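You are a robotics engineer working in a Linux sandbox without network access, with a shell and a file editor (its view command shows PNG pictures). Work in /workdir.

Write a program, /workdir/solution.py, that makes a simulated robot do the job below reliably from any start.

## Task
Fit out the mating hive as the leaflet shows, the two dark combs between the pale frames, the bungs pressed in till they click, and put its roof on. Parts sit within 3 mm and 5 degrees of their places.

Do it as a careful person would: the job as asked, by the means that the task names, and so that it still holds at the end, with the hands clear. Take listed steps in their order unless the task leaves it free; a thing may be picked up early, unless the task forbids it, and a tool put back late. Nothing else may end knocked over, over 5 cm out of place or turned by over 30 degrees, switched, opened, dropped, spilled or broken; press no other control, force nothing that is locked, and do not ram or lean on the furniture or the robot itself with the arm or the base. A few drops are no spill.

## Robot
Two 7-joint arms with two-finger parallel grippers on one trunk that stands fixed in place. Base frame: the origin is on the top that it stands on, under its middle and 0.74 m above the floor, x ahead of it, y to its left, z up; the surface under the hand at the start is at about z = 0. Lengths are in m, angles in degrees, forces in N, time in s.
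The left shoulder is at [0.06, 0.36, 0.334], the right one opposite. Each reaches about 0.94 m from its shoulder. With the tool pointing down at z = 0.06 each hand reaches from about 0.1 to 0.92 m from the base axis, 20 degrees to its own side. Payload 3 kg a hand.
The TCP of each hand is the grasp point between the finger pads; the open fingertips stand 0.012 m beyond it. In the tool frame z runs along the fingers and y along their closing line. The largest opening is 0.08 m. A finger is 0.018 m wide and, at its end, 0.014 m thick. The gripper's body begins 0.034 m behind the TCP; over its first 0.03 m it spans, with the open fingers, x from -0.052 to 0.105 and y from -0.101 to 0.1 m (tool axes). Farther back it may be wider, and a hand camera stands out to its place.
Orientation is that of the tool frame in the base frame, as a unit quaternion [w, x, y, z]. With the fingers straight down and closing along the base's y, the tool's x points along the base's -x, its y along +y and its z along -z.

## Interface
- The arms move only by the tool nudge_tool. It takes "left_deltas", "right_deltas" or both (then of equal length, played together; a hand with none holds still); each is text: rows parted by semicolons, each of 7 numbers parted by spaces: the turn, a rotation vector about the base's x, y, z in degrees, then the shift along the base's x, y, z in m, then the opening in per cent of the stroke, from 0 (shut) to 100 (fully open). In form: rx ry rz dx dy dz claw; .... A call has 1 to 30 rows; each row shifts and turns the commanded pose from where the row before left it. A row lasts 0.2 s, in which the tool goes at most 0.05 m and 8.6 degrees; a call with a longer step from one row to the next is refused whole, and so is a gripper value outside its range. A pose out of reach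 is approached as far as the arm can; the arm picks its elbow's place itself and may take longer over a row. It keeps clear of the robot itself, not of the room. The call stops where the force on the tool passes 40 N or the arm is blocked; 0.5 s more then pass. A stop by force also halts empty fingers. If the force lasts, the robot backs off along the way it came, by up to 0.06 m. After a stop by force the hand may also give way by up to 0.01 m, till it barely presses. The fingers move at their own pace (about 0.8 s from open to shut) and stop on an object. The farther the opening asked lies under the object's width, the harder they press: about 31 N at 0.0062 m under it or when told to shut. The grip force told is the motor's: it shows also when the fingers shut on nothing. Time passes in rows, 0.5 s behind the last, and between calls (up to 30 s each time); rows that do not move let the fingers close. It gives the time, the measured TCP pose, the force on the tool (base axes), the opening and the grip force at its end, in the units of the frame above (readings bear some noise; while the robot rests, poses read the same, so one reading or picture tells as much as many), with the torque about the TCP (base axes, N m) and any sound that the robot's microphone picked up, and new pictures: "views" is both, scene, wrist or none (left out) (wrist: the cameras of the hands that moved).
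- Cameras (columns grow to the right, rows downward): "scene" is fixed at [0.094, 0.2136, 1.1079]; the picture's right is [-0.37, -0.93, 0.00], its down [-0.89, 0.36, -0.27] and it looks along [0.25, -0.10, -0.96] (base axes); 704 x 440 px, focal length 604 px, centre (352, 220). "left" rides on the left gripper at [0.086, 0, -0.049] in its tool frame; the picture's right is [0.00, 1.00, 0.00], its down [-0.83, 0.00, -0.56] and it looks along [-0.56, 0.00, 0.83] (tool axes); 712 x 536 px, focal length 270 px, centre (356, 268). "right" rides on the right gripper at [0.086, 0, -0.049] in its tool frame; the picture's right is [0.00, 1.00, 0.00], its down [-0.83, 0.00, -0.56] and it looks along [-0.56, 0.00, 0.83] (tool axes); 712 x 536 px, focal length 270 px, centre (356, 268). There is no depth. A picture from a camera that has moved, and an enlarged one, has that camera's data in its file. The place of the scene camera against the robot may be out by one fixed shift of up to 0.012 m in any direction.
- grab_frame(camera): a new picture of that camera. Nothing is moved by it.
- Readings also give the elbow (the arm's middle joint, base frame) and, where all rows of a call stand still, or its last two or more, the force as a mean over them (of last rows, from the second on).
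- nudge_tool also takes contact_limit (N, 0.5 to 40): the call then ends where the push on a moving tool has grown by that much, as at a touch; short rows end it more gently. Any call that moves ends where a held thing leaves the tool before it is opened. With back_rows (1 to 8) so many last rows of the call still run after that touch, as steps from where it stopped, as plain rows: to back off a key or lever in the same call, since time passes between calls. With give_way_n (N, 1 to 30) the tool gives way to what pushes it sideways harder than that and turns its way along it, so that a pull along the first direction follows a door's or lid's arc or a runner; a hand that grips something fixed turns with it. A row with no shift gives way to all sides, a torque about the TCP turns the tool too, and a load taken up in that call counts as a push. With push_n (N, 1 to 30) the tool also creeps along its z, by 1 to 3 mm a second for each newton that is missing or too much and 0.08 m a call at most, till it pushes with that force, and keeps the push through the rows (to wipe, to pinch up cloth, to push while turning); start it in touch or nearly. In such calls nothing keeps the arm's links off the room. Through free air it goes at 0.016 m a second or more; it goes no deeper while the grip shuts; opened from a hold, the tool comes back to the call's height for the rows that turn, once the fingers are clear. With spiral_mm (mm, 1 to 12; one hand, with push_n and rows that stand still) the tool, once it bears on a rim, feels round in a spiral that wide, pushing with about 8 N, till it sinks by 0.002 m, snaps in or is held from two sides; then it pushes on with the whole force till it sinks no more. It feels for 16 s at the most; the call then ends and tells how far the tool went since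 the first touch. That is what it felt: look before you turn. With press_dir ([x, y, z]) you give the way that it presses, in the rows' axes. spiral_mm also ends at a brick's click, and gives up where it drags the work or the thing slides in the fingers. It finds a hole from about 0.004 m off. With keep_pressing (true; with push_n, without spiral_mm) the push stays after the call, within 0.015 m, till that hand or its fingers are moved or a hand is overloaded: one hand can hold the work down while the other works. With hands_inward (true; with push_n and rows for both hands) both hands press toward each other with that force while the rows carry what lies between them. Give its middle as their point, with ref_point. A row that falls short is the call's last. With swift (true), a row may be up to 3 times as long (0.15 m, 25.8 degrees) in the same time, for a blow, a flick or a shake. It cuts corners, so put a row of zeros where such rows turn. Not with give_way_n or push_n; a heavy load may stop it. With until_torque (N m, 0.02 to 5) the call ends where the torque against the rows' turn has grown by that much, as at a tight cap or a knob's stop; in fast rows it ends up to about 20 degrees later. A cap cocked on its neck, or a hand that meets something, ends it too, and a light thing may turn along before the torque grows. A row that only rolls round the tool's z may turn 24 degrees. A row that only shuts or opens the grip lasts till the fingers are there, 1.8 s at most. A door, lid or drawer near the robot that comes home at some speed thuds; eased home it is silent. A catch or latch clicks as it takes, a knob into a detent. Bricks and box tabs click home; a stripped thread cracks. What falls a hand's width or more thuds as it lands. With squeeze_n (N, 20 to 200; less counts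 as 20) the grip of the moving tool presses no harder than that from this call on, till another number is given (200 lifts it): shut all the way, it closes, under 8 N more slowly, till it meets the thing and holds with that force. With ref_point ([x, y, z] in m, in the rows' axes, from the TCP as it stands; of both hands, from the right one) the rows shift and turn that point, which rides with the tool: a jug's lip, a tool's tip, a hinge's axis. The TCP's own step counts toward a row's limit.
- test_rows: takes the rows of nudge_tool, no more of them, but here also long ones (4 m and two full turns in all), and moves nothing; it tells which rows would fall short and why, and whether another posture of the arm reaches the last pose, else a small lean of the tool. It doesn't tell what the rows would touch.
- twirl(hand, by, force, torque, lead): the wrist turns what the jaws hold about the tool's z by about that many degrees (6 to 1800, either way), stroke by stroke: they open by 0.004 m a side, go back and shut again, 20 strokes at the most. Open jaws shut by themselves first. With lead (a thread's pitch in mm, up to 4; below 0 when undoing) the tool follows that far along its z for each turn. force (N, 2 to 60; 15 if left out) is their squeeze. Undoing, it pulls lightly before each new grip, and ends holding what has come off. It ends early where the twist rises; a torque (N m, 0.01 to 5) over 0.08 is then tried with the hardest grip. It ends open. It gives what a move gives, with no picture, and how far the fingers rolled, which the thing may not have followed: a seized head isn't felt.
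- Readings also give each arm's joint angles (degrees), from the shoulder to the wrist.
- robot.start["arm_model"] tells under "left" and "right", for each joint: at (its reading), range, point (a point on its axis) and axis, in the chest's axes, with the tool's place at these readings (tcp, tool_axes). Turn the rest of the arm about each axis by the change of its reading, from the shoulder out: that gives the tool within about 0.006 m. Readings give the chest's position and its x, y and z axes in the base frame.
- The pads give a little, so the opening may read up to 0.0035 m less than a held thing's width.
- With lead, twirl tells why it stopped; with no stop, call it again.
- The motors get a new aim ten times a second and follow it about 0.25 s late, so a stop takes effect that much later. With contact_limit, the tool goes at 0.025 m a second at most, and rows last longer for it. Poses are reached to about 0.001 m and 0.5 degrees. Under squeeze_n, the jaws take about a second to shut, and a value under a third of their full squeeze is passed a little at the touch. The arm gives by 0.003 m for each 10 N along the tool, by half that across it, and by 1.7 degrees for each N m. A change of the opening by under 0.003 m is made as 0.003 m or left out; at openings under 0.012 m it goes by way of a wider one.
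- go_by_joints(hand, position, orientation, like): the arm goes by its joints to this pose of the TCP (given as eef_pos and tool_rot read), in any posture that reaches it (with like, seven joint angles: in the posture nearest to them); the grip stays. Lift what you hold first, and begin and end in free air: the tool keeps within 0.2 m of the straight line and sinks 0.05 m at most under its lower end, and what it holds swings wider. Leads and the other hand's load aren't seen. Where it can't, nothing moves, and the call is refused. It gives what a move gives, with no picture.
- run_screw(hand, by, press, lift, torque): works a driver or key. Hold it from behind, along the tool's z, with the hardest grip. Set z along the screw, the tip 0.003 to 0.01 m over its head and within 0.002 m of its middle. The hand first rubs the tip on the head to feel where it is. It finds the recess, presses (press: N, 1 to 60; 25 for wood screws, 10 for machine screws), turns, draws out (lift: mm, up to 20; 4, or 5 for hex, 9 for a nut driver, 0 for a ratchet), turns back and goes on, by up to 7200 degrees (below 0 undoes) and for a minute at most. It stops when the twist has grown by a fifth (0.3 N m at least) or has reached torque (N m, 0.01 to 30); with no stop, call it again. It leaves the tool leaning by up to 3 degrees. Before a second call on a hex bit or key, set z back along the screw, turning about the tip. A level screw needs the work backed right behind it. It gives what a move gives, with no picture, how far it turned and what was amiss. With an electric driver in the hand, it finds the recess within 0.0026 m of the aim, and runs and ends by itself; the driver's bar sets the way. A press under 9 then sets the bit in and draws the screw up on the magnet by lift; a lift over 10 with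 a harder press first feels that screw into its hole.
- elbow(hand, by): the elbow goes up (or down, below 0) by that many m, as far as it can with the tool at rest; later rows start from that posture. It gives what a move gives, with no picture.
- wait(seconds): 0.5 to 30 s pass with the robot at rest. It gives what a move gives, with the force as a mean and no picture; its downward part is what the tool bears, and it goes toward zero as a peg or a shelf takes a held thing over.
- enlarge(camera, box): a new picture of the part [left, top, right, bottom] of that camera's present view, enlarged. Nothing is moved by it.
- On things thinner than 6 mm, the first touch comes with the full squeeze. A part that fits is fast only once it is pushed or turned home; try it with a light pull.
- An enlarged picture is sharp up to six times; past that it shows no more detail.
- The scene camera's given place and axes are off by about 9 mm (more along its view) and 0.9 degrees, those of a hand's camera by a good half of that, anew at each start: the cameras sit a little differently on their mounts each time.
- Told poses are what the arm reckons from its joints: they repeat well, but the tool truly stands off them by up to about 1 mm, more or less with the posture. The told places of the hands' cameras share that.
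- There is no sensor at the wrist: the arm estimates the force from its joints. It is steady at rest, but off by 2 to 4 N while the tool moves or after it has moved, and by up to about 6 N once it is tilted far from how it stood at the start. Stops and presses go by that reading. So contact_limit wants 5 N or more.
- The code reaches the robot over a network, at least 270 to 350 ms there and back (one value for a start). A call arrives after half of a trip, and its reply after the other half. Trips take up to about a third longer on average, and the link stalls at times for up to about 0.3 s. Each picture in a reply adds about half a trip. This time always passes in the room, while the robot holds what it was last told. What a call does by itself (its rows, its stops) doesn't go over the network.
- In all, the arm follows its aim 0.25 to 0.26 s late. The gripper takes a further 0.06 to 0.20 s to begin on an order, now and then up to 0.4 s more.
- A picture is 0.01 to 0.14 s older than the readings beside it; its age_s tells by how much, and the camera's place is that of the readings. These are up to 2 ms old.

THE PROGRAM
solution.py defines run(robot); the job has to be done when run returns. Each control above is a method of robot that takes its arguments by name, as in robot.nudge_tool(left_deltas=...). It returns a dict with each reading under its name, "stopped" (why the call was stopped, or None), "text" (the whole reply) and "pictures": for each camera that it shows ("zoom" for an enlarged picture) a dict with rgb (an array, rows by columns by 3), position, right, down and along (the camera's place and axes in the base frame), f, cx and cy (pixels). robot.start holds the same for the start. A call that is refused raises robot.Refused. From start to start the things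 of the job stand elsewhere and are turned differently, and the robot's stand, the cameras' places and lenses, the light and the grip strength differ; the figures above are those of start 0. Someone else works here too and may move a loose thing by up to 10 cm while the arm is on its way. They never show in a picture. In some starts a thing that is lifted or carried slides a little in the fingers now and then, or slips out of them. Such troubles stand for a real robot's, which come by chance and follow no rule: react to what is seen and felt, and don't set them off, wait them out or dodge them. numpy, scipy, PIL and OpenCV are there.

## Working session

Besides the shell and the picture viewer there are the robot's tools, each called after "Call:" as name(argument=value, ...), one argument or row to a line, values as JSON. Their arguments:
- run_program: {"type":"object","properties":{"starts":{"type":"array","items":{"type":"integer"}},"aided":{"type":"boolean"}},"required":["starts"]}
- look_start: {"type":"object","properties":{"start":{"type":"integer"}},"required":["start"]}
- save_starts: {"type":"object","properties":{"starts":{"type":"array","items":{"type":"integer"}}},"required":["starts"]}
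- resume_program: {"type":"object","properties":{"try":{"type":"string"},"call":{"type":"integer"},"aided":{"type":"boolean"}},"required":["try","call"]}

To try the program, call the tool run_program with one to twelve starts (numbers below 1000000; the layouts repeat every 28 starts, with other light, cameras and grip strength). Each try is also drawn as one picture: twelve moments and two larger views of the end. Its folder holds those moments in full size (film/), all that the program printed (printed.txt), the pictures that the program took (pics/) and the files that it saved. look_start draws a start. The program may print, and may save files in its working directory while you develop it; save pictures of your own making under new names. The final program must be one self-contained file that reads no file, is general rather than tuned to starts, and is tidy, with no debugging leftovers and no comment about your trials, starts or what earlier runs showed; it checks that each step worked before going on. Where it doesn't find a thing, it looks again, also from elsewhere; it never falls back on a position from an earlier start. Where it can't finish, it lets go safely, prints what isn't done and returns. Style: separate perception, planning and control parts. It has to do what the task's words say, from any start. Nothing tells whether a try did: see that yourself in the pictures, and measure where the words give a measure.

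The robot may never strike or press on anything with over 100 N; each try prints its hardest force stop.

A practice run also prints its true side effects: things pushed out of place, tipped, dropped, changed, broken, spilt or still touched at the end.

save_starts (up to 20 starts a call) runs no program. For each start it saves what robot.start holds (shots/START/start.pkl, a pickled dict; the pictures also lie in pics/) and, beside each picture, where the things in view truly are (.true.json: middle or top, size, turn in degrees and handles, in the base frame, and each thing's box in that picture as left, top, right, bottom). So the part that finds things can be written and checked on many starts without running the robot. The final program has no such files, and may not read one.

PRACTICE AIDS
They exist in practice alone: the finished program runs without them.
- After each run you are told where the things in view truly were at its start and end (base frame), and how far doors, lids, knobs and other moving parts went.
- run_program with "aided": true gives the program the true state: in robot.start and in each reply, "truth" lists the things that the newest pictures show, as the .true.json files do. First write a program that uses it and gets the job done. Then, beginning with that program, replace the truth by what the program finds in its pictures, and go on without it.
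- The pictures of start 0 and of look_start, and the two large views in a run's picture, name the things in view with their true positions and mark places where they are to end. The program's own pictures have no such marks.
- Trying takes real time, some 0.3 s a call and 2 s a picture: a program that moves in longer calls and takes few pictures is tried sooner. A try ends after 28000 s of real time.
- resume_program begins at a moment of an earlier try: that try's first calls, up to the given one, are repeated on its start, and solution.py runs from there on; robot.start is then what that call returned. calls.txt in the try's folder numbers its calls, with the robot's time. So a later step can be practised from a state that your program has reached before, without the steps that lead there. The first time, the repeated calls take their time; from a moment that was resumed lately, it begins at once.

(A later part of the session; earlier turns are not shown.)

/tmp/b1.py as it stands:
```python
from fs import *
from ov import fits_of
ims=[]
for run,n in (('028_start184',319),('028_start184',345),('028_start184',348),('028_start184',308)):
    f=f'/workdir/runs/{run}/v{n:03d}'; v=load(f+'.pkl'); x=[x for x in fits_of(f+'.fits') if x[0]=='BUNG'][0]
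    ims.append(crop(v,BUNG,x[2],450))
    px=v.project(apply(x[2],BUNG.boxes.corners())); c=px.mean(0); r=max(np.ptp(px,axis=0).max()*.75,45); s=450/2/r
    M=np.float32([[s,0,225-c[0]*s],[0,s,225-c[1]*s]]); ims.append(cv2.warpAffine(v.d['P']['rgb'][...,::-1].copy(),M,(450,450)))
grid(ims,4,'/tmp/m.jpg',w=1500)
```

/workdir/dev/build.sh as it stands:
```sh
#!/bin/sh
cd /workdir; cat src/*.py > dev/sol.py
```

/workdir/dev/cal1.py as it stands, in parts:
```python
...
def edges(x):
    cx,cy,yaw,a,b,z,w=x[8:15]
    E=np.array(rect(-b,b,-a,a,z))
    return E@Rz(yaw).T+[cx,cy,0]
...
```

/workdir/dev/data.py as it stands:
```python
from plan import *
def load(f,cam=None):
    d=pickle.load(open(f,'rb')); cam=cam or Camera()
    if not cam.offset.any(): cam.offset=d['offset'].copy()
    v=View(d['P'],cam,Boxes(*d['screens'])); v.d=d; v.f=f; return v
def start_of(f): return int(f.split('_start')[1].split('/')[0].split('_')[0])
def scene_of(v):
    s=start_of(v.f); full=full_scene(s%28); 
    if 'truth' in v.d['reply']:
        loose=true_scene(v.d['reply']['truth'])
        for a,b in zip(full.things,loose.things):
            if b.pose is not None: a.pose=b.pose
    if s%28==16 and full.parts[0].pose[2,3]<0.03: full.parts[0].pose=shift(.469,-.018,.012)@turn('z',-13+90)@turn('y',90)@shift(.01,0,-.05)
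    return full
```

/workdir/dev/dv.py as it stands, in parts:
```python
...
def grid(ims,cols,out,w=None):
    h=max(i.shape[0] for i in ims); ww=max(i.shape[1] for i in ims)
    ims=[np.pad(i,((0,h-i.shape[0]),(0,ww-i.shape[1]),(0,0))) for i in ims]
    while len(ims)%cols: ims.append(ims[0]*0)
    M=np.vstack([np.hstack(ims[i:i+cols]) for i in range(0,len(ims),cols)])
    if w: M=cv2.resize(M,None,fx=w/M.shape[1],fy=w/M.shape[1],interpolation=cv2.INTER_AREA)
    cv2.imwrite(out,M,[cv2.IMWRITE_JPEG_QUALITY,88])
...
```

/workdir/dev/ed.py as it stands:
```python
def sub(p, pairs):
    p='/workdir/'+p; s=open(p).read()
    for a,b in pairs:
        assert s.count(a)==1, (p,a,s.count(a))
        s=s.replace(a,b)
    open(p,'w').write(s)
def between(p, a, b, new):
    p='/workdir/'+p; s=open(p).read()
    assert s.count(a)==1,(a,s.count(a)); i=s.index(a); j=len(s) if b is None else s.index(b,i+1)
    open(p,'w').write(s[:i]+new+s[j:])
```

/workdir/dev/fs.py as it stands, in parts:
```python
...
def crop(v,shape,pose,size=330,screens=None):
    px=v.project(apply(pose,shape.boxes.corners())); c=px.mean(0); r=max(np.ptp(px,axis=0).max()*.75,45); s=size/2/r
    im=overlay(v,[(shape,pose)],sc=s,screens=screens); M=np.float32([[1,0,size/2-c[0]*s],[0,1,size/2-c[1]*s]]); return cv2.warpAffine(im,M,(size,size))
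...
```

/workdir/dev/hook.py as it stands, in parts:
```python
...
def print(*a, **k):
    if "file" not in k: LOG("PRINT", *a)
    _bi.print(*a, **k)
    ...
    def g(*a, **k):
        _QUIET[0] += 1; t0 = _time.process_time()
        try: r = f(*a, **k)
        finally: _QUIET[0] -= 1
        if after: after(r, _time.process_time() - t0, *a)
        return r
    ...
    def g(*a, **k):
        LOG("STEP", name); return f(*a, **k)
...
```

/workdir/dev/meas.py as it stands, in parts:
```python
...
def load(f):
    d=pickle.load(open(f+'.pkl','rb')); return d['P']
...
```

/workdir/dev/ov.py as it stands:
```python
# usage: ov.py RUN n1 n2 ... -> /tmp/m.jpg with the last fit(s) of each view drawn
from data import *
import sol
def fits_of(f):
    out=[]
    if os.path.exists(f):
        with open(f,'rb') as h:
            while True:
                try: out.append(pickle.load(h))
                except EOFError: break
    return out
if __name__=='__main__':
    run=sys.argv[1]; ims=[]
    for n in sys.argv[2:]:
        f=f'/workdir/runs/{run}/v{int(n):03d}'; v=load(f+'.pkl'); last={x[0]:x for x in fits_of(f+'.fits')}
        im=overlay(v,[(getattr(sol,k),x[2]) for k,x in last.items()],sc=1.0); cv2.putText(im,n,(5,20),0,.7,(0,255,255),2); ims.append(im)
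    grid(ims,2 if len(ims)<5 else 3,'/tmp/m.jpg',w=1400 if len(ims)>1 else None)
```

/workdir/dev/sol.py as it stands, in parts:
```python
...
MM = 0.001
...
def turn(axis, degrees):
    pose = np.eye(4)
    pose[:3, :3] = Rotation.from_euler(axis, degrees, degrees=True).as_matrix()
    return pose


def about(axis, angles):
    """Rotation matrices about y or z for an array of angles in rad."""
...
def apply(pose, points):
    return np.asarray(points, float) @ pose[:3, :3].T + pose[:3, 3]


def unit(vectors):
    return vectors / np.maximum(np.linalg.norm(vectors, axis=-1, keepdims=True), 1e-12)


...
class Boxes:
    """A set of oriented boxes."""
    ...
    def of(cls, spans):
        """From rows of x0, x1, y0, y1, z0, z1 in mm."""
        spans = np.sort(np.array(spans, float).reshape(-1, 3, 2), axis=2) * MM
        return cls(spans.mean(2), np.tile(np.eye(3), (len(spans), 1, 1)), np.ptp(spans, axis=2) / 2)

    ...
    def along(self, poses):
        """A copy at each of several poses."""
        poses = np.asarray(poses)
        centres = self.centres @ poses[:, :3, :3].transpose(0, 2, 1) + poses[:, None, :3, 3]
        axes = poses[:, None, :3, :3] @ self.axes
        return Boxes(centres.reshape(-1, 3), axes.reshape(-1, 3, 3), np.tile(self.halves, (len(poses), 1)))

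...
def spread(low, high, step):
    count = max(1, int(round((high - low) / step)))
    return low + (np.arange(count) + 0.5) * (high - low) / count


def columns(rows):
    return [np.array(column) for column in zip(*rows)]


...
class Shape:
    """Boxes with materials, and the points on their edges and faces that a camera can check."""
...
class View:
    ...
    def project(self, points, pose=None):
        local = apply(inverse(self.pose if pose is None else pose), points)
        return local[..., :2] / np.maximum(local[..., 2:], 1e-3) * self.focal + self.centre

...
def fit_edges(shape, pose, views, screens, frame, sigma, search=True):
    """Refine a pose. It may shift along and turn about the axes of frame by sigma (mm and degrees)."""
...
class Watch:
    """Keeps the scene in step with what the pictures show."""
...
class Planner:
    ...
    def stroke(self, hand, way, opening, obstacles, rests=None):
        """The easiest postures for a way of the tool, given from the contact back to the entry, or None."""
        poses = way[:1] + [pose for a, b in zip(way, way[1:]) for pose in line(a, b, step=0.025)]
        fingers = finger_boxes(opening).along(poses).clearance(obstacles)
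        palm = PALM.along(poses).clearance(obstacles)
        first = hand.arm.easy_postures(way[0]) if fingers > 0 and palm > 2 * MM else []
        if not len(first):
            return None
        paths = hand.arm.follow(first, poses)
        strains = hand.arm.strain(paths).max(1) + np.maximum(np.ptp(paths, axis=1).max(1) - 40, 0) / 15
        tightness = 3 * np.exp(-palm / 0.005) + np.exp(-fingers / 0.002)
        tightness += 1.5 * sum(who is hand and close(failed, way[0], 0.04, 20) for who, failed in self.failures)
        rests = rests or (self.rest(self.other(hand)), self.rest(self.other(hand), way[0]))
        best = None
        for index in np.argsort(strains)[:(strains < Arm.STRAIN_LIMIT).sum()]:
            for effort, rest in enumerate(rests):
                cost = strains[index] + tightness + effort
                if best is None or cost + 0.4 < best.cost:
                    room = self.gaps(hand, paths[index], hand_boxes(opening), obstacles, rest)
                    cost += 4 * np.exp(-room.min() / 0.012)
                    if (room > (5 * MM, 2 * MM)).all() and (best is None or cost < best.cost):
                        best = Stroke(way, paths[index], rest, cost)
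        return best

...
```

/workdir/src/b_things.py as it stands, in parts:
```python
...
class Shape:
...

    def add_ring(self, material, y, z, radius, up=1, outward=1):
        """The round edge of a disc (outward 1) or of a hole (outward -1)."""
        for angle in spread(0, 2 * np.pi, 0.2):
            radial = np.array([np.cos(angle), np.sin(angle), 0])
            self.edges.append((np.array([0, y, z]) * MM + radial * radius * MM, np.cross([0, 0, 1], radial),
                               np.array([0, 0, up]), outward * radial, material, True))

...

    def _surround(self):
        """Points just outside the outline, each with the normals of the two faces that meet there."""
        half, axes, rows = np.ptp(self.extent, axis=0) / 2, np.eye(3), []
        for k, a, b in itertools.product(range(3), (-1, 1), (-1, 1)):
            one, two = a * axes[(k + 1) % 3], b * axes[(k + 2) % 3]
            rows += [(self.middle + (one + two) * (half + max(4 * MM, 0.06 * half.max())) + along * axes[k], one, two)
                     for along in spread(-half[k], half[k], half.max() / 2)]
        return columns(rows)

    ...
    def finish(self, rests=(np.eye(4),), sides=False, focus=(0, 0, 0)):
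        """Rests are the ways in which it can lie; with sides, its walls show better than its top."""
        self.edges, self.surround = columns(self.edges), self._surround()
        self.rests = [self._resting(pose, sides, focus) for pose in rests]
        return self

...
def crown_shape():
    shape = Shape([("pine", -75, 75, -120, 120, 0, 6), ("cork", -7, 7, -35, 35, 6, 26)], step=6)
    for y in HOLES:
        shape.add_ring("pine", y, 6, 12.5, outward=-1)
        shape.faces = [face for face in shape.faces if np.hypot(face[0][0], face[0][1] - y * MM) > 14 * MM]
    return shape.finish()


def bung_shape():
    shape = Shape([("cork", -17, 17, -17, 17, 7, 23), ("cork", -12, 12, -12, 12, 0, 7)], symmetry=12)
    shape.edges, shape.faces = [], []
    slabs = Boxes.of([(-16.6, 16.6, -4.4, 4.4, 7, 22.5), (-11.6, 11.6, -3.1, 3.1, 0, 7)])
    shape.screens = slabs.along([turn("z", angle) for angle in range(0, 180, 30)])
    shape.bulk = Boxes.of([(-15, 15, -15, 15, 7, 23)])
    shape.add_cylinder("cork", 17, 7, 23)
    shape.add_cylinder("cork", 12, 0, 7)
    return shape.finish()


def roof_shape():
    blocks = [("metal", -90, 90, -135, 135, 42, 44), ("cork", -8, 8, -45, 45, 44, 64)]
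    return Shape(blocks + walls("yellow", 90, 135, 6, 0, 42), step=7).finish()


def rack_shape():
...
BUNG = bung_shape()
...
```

View /tmp/m.jpg

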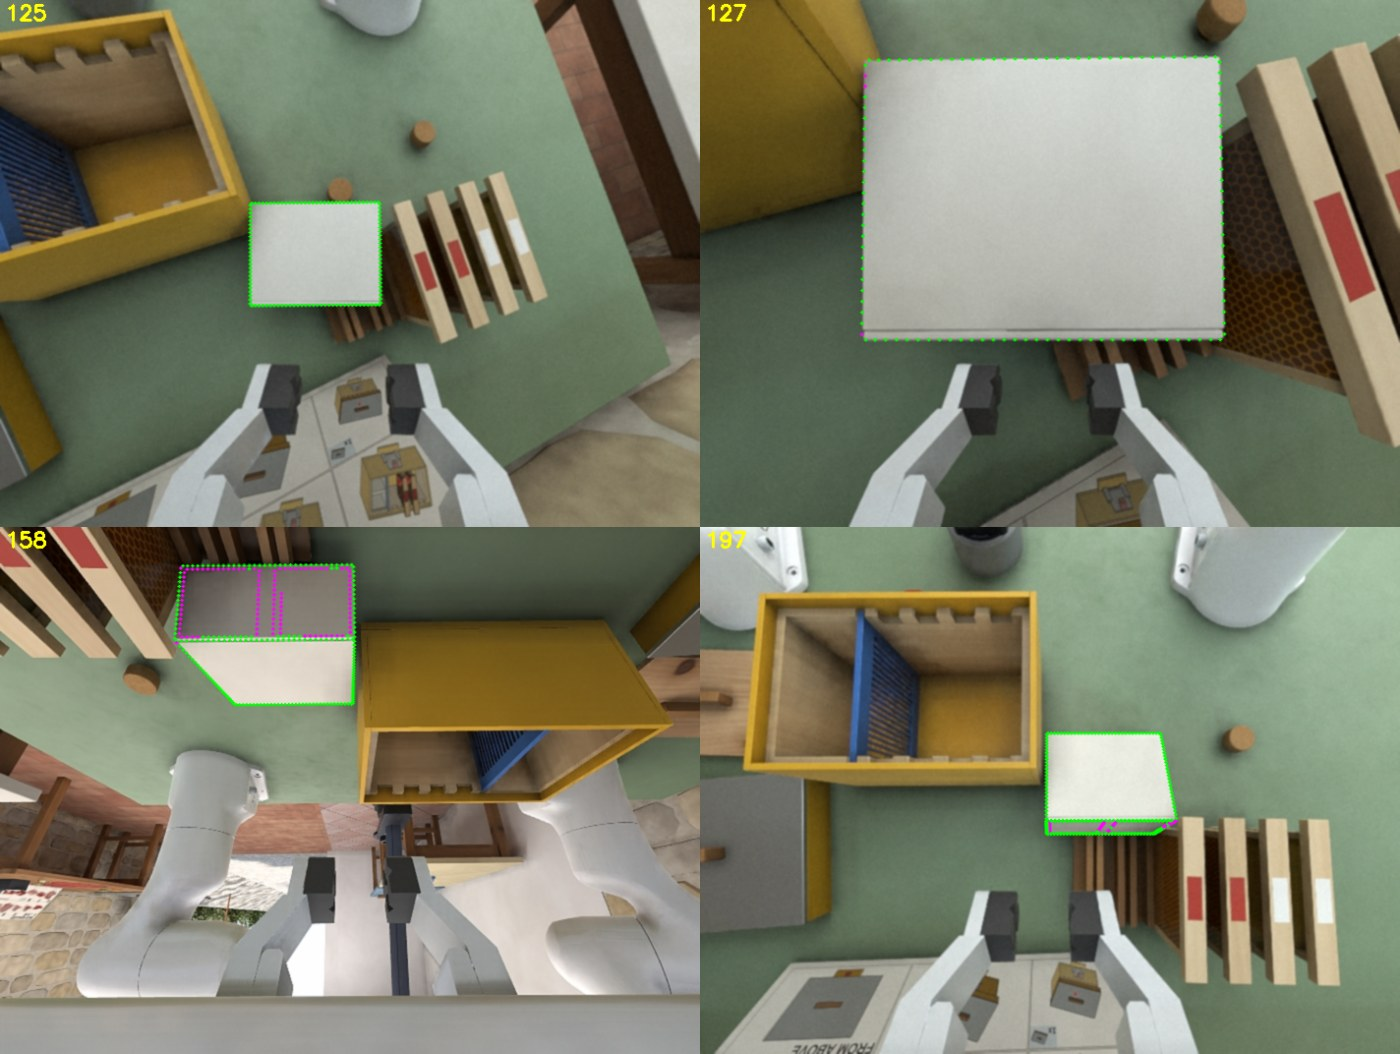

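```bash
cd /workdir/dev; printf '#!/bin/sh\ncd /workdir/dev; rm -f /tmp/m.jpg; OMP_NUM_THREADS=1 PYTHONPATH=.:$PYTHONPATH python3 "$@"\n' > py; chmod +x py; ./py /tmp/b1.py; du -sh ../runs/028_start184 ../runs; df -h /workdir | tail -1
```

```text
90M	../runs/028_start184
3.0G	../runs
/dev/vda        252G  4.6G   77G   6% /
```

View /tmp/m.jpg

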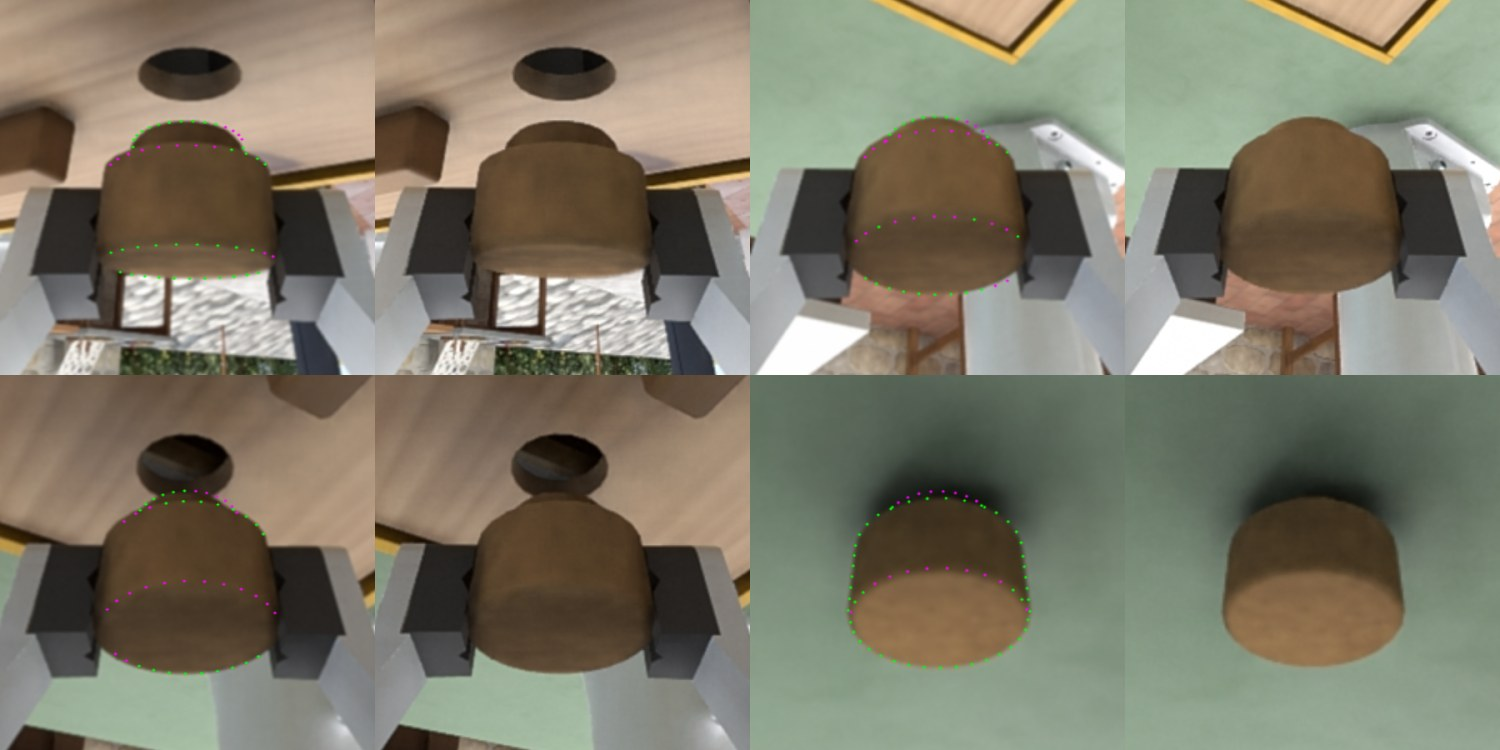

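```bash
cd /workdir/dev; python3 - <<'E'
import json,glob
f=sorted(glob.glob('/workdir/shots/0/**/*.true.json',recursive=True))[0]
d=json.load(open(f)); 
for t in (d if isinstance(d,list) else d.get('things',d)):
    if 'bung' in t['name'] or 'excl' in t['name']: print(t)
E
cat > /tmp/b2.py <<'E'
from fs import *
from ov import fits_of
import sol
cases=[]
for f in sorted(glob.glob('/workdir/runs/028_*/v*.fits')+glob.glob('/workdir/runs/026_*/v*.fits')):
    xs=[x for x in fits_of(f) if x[0]=='BUNG']
    if xs and os.path.exists(f[:-4]+'pkl'):
        v=load(f[:-4]+'pkl'); x=xs[0]
        dist=np.linalg.norm(v.eye-x[1][:3,3])
        if dist<0.17: cases.append((f,x,dist))
print(len(cases)); pickle.dump(cases,open('/tmp/bungcases.pkl','wb'))
import collections; print(collections.Counter((c[1][4][0],round(c[2],2)) for c in cases))
E
./py /tmp/b2.py
```

```text
{'name': 'queen excluder', 'centre': [0.504, 0.274, 0.064], 'size': [0.006, 0.15, 0.112], 'yaw': -87.0, 'tilt': 0, 'foot_top_z': [0.008, 0.12], 'box': [110, 117, 202, 262]}
{'name': 'cork bung', 'centre': [0.352, 0.324, 0.012], 'size': [0.034, 0.034, 0.023], 'yaw': 99.0, 'tilt': 0, 'foot_top_z': [0.0, 0.023], 'box': [177, 16, 216, 58]}
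{'name': 'cork bung', 'centre': [0.364, 0.47, 0.012], 'size': [0.034, 0.034, 0.023], 'yaw': -153.0, 'tilt': 0, 'foot_top_z': [0.0, 0.023], 'box': [314, 30, 345, 70]}
72
Counter({(2, np.float64(0.11)): 17, (2, np.float64(0.13)): 15, (2, np.float64(0.12)): 14, (3, np.float64(0.16)): 8, (3, np.float64(0.15)): 7, (2, np.float64(0.1)): 5, (3, np.float64(0.17)): 3, (3, np.float64(0.14)): 2, (3, np.float64(0.13)): 1})
```

```bash
cd /workdir/dev; cat > /tmp/b3.py <<'E'
from fs import *
import sol
cases=pickle.load(open('/tmp/bungcases.pkl','rb'))
cases=[(load(f[:-4]+'pkl'),x) for f,x,d in cases]
def turned(profile):
    s=Shape([("cork", -17, 17, -17, 17, 7, 23), ("cork", -12, 12, -12, 12, 0, 7)], symmetry=12)
    s.edges=[]
    slabs = Boxes.of([(-16.2, 16.2, -4.3, 4.3, profile[4][1]+.5, 22), (-10.2, 10.2, -2.7, 2.7, .5, 8)])
    s.screens = slabs.along([turn("z", angle) for angle in range(0, 180, 30)])
    P=np.array([(r,0,z) for r,z in profile]); D=np.diff(P,axis=0); N=unit(np.cross(D,Y)*-1)
    N=unit(np.stack([D[:,2],0*D[:,0],-D[:,0]],1))
    spins=[turn("z",a)[:3,:3] for a in range(0,360,12)]; half=turn("z",6)[:3,:3]
    for R in spins:
        for i in range(1,len(P)-1):
            if np.cross(D[i-1],D[i])[1]<0: s.edges.append((R@P[i]*MM,R@Y,R@N[i-1],R@N[i],'cork',False))
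        for i in range(len(D)):
            if abs(N[i,0])>.9:
                for t in spread(0,1,2.5/np.linalg.norm(D[i])): s.edges.append((R@(P[i]+t*D[i])*MM,R@unit(D[i]),R@half@N[i],R@half.T@N[i],'cork',False))
    s.edges=columns(s.edges); return s
def prof(p):
    R,zb,zt,ct,cb,r0,r1,z0,c0=p
    return [(0,z0),(r0-c0,z0),(r0,z0+c0),(r1,zb),(R-cb,zb),(R,zb+cb),(R,zt-ct),(R-ct,zt),(0,zt)]
def rate(p,show_=False):
    s=turned(prof(p)); tot=[]
    for v,x in cases:
        f=fit_edges(s,x[1],[v],Boxes(*x[5]),x[3],x[4],True if show_ else False) if show_ else fit_edges(s,x[2],[v],Boxes(*x[5]),x[3],x[4],False)
        if not f.matches: tot.append(0); continue
        _,pts,px,nr,pw=f.matches[0]; res=((v.project(apply(f.pose,pts))-px)*nr).sum(1)
        tot.append(f.support if show_ else np.mean(np.exp(-res**2/.8**2/2)*np.minimum(pw/.35,1)))
    return np.array(tot) if show_ else np.mean(tot)
if __name__=='__main__':
    p=np.array([17,7,23,1.2,.5,11,12,0,.6]); best=rate(p); print(best,flush=True)
    for step in (.6,.6,.3,.3):
        for i in (1,3,4,5,6,8,0):
            for d in (step,-step):
                while True:
                    q=p.copy(); q[i]+=d
                    if min(q[[3,4,8]])<.05: break
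                    r=rate(q)
                    if r>best: p,best=q,r
                    else: break
        print(p,best,flush=True)
    print(np.sort(rate(p,True)).round(2))
    s=turned(prof(p)); ims=[]
    for v,x in cases[::6]:
        f=fit_edges(s,x[1],[v],Boxes(*x[5]),x[3],x[4]); ims.append(crop(v,s,f.pose,360))
    grid(ims,4,'/tmp/m.jpg')
E
time ./py /tmp/b3.py
```

```text
0.7800145135409049
[17.   6.4 23.   1.2  0.5 11.  13.2  0.   0.6] 0.7924429550517422
[17.   6.4 23.   1.2  0.5 11.  13.2  0.   0.6] 0.7924429550517422
[17.   6.7 23.   1.2  0.5 11.  15.9  0.   0.3] 0.8081904996488092
[17.   6.7 23.   1.2  0.2 11.  16.8  0.   0.3] 0.8362649280877432
[0.52 0.57 0.57 0.61 0.62 0.64 0.64 0.66 0.68 0.72 0.84 0.86 0.86 0.88 0.88 0.89 0.89 0.89 0.9  0.91 0.91 0.91 0.92 0.92 0.93 0.93 0.93 0.93 0.93 0.93 0.94 0.94 0.94 0.95 0.95 0.95 0.96 0.96 0.96
 0.96 0.96 0.97 0.97 0.97 0.97 0.97 0.97 0.98 0.98 0.98 0.98 0.99 0.99 1.   1.   1.   1.   1.   1.   1.   1.   1.   1.   1.   1.   1.   1.   1.   1.   1.   1.   1.  ]
real	0m31.795s
user	0m30.874s
sys	0m0.970s
```

View /tmp/m.jpg

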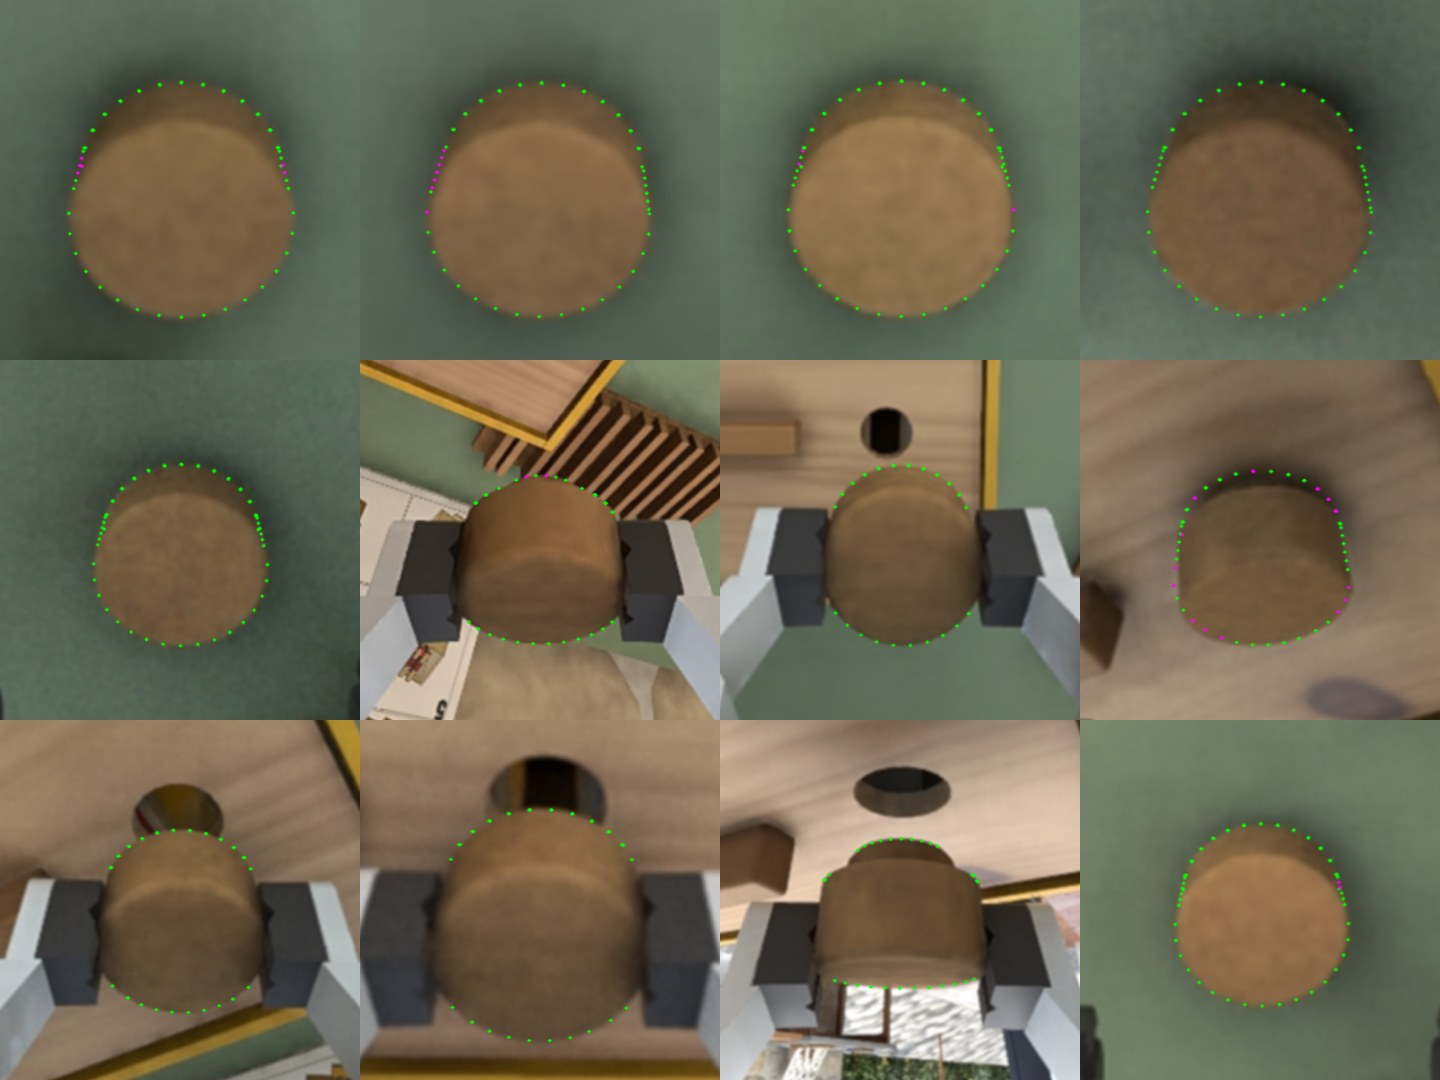

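```bash
cd /workdir/dev; cat ed.py; grep -n "def finish" -A4 ../src/b_things.py; cat > /tmp/e1.py <<'E'
from ed import *
# --- bung model
between('b_things', '    def add_ring(self', '    def _surround(self)', '''    def add_ring(self, material, y, z, radius, slopes, crease=True):
        """A round edge between two faces whose normals rise by so many degrees from the outward direction."""
        for spin in about("z", spread(0, 2 * np.pi, 0.2)):
            normals = [spin @ turn("y", -slope)[:3, 0] for slope in slopes]
            self.edges.append(((radius * spin[:, 0] + [0, y, z]) * MM, spin[:, 1], *normals, material, crease))

    def add_cylinder(self, material, radius, bottom, top):
        angles = np.linspace(0, 2 * np.pi, 25)
        radials = np.stack([np.cos(angles), np.sin(angles), 0 * angles], axis=1)
        for one, two in zip(radials, radials[1:]):
            radial, arc = unit(one + two), radius * angles[1]
            for z in spread(bottom, top, 2.5):
                self.edges.append(((radial * radius + Z * z) * MM, Z, one, two, material, False))
                self.faces.append(((radial * radius + Z * z) * MM, radial, material, 2.5 * arc * MM ** 2))
            self.faces += [((radial * radius * share + Z * z) * MM, normal, material, radius * arc / 4 * MM ** 2)
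                           for share in (0.5, 0.87) for z, normal in ((top, Z), (bottom, -Z))]

''')
sub('b_things','shape.add_ring("pine", y, 6, 12.5, outward=-1)','shape.add_ring("pine", y, 6, 12.5, (90, 180))')
between('b_things','def bung_shape():','def roof_shape():','''def bung_shape():
    """Of its rounded head only the outline shows as an edge."""
    shape = Shape([("cork", -17, 17, -17, 17, 7, 23), ("cork", -11, 11, -11, 11, 0, 7)], symmetry=12)
    shape.edges, shape.faces = [], []
    slabs = Boxes.of([(-16.2, 16.2, -4.3, 4.3, 7.2, 22), (-10.4, 10.4, -2.8, 2.8, 0, 8)])
    shape.screens = slabs.along([turn("z", angle) for angle in range(0, 180, 30)])
    shape.bulk = Boxes.of([(-15, 15, -15, 15, 7, 23)])
    shape.add_cylinder("cork", 17, 7, 22.5)
    shape.add_cylinder("cork", 11, 0, 7)
    shape.add_ring("cork", 0, 0, 11, (-90, 0))
    for z, radius, slopes in ((6.9, 17, (-50, 0)), (21.8, 17, (0, 45)), (23, 15.8, (45, 90))):
        shape.add_ring("cork", 0, z, radius, slopes, crease=False)
    return shape.finish()


''')
# --- robot gap
sub('f_planner','(room > (5 * MM, 2 * MM)).all()','room.min() > 5 * MM')
E
./py /tmp/e1.py; sh build.sh; cat > /tmp/b4.py <<'E'
from fs import *
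cases=pickle.load(open('/tmp/bungcases.pkl','rb')); out=[]
for f,x,d in cases:
    v=load(f[:-4]+'pkl'); fs=[fit_edges(BUNG,x[1],[v],Boxes(*x[5]),x[3],s) for s in ((x[4],) if x[4][0]!=2 else Watch.HELD)]
    dd=[np.linalg.norm((apply(g.pose,BUNG.middle)-apply(fs[0].pose,BUNG.middle)))*1000 for g in fs[1:]]
    out.append((fs[0].support,f[14:-5],x[4][0],fs[0].count,[round(g.support,2) for g in fs[1:]],np.round(dd,1)))
for o in sorted(out,key=lambda o:o[0])[:30]: print(round(o[0],2),*o[1:])
print(np.median([o[0] for o in out]), min(o[3] for o in out))
E
./py /tmp/b4.py
```

```text
def sub(p, pairs):
    p='/workdir/'+p; s=open(p).read()
    for a,b in pairs:
        assert s.count(a)==1, (p,a,s.count(a))
        s=s.replace(a,b)
    open(p,'w').write(s)
def between(p, a, b, new):
    p='/workdir/'+p; s=open(p).read()
    assert s.count(a)==1,(a,s.count(a)); i=s.index(a); j=len(s) if b is None else s.index(b,i+1)
    open(p,'w').write(s[:i]+new+s[j:])
136:    def finish(self, rests=(np.eye(4),), sides=False, focus=(0, 0, 0)):
137-        """Rests are the ways in which it can lie; with sides, its walls show better than its top."""
138-        self.edges, self.surround = columns(self.edges), self._surround()
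139-        self.rests = [self._resting(pose, sides, focus) for pose in rests]
140-        return self
0.34 028_start177/v462 2 48 [np.float32(0.73), np.float32(0.8)] [2.9 3. ]
0.41 026_start117/v297 2 37 [np.float32(0.66), np.float32(0.74)] [3.  1.5]
0.45 028_start177/v377 3 56 [] []
0.47 028_start184/v345 2 46 [np.float32(0.56), np.float32(0.58)] [3.  2.9]
0.49 026_start135/v303 2 34 [np.float32(0.79), np.float32(0.88)] [2.4 1.5]
0.49 026_start117/v275 2 35 [np.float32(0.81), np.float32(0.71)] [3.  1.5]
0.53 028_start184/v348 2 46 [np.float32(0.62), np.float32(0.6)] [0.6 1.5]
0.58 028_start177/v400 3 56 [] []
0.58 028_start184/v351 2 46 [np.float32(0.65), np.float32(0.66)] [2.7 0.2]
0.58 028_start176/v351 2 35 [np.float32(0.83), np.float32(0.89)] [0.5 1.1]
0.58 028_start177/v339 2 45 [np.float32(0.59), np.float32(0.62)] [4.5 5.3]
0.6 028_start177/v342 2 44 [np.float32(0.63), np.float32(0.63)] [4.2 4.3]
0.6 026_start136/v302 2 39 [np.float32(0.76), np.float32(0.94)] [1.  4.5]
0.6 028_start184/v355 2 47 [np.float32(0.63), np.float32(0.63)] [4.  4.1]
0.61 028_start190/v308 2 34 [np.float32(0.89), np.float32(0.82)] [1.3 2.1]
0.64 028_start180/v287 2 33 [np.float32(0.87), np.float32(0.84)] [0.5 0.9]
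0.66 028_start184/v316 2 51 [np.float32(0.41), np.float32(0.41)] [ 7.3 29.3]
0.67 028_start174/v341 2 46 [np.float32(0.67), np.float32(0.66)] [0.1 0.3]
0.68 028_start184/v325 2 50 [np.float32(0.68), np.float32(0.64)] [0.  0.1]
0.68 028_start177/v487 2 42 [np.float32(0.87), np.float32(0.8)] [0.7 1. ]
0.68 026_start119/v273 2 36 [np.float32(0.84), np.float32(0.87)] [3.2 2.7]
0.69 028_start174/v338 2 46 [np.float32(0.69), np.float32(0.51)] [ 0.7 17.3]
0.69 028_start177/v455 3 60 [] []
0.71 028_start184/v322 2 50 [np.float32(0.68), np.float32(0.64)] [0.  0.1]
0.73 028_start184/v319 2 50 [np.float32(0.72), np.float32(0.33)] [ 0.1 28.1]
0.73 028_start180/v266 2 38 [np.float32(0.71), np.float32(0.76)] [0.5 0.4]
0.73 026_start136/v278 2 40 [np.float32(0.88), np.float32(0.97)] [0.7 3.2]
0.74 028_start184/v308 3 67 [] []
0.74 028_start174/v309 2 36 [np.float32(0.82), np.float32(0.57)] [0.5 6.6]
0.74 028_start180/v263 2 35 [np.float32(0.82), np.float32(0.83)] [0.6 0.3]
0.7878502 26Traceback (most recent call last):
  File "/tmp/e1.py", line 3, in <module>
    between('b_things', '    def add_ring(self', '    def _surround(self)', '''    def add_ring(self, material, y, z, radius, slopes, crease=True):
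    ~~~~~~~^^^^^^^^^^^^^^^^^^^^^^^^^^^^^^^^^^^^^^^^^^^^^^^^^^^^^^^^^^^^^^^^^^^^^^^^^^^^^^^^^^^^^^^^^^^^^^^^^^^^^^^^^^^^^^^^^^^^^^^^^^^^^^^^^^^^^^^^
            """A round edge between two faces whose normals rise by so many degrees from the outward direction."""
            ^^^^^^^^^^^^^^^^^^^^^^^^^^^^^^^^^^^^^^^^^^^^^^^^^^^^^^^^^^^^^^^^^^^^^^^^^^^^^^^^^^^^^^^^^^^^^^^^^^^^^^
    ...<14 lines>...
    
    
    ''')
    ^^^^
  File "/workdir/dev/ed.py", line 8, in between
    p='/workdir/'+p; s=open(p).read()
                       ~~~~^^^
FileNotFoundError: [Errno 2] No such file or directory: '/workdir/b_things'
```

```bash
cd /workdir/dev; cat > ed.py <<'E'
def _p(p): return f'/workdir/src/{p}.py'
def sub(p, a, b):
    s=open(_p(p)).read(); assert s.count(a)==1, (p,a,s.count(a))
    open(_p(p),'w').write(s.replace(a,b))
def between(p, a, b, new):
    s=open(_p(p)).read()
    assert s.count(a)==1,(a,s.count(a)); i=s.index(a); j=len(s) if b is None else s.index(b,i+1)
    open(_p(p),'w').write(s[:i]+new+s[j:])
E
cp -r ../src ../src_028; ./py /tmp/e1.py; sh build.sh; ./py /tmp/b4.py
```

```text
0.36 028_start177/v462 2 35 [np.float32(0.63), np.float32(0.73)] [0.8 0.7]
0.5 028_start177/v342 2 32 [np.float32(0.91), np.float32(0.91)] [4.7 4.9]
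0.52 026_start117/v297 2 23 [np.float32(0.85), np.float32(0.9)] [0.6 1.2]
0.58 028_start177/v377 3 43 [] []
0.6 026_start136/v295 3 43 [] []
0.63 026_start136/v302 2 22 [np.float32(0.95), np.float32(1.0)] [2.8 3.4]
0.64 028_start190/v308 2 22 [np.float32(0.96), np.float32(0.96)] [1.6 1.6]
0.65 026_start117/v278 2 23 [np.float32(0.98), np.float32(0.98)] [2.3 2.5]
0.68 028_start184/v355 2 35 [np.float32(0.87), np.float32(0.87)] [3.1 3.2]
0.68 028_start184/v348 2 35 [np.float32(0.88), np.float32(0.88)] [2.4 2.7]
0.69 028_start177/v455 3 45 [] []
0.71 028_start177/v487 2 24 [np.float32(0.95), np.float32(0.83)] [0.8 0.8]
0.71 028_start177/v400 3 43 [] []
0.78 026_start117/v275 2 22 [np.float32(0.88), np.float32(0.93)] [0.5 0.6]
0.8 028_start177/v465 2 27 [np.float32(0.83), np.float32(0.71)] [0.  3.5]
0.82 026_start135/v303 2 23 [np.float32(0.86), np.float32(0.86)] [0.2 0.3]
0.82 028_start180/v287 2 22 [np.float32(0.83), np.float32(0.86)] [0.2 0.8]
0.84 026_start119/v267 3 43 [] []
0.84 028_start174/v331 3 45 [] []
0.85 028_start177/v490 2 26 [np.float32(0.77), np.float32(0.76)] [3.8 4.5]
0.86 026_start117/v300 2 23 [np.float32(0.99), np.float32(0.98)] [1.6 1.7]
0.86 028_start174/v341 2 35 [np.float32(0.86), np.float32(0.86)] [0.1 0.1]
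0.86 028_start180/v256 3 43 [] []
0.86 028_start180/v296 2 25 [np.float32(0.98), np.float32(0.98)] [1.2 1.6]
0.87 026_start119/v254 2 22 [np.float32(0.91), np.float32(0.31)] [ 0.2 16. ]
0.87 028_start176/v354 2 22 [np.float32(0.9), np.float32(0.65)] [ 0.6 11.1]
0.87 028_start174/v309 2 23 [np.float32(0.97), np.float32(0.97)] [0.9 1.2]
0.88 028_start180/v266 2 24 [np.float32(0.98), np.float32(0.98)] [1.  1.2]
0.88 028_start176/v377 2 21 [np.float32(0.88), np.float32(0.88)] [0.  0.1]
0.88 028_start184/v322 2 34 [np.float32(0.91), np.float32(0.88)] [0.4 0.4]
0.90697676 20
```

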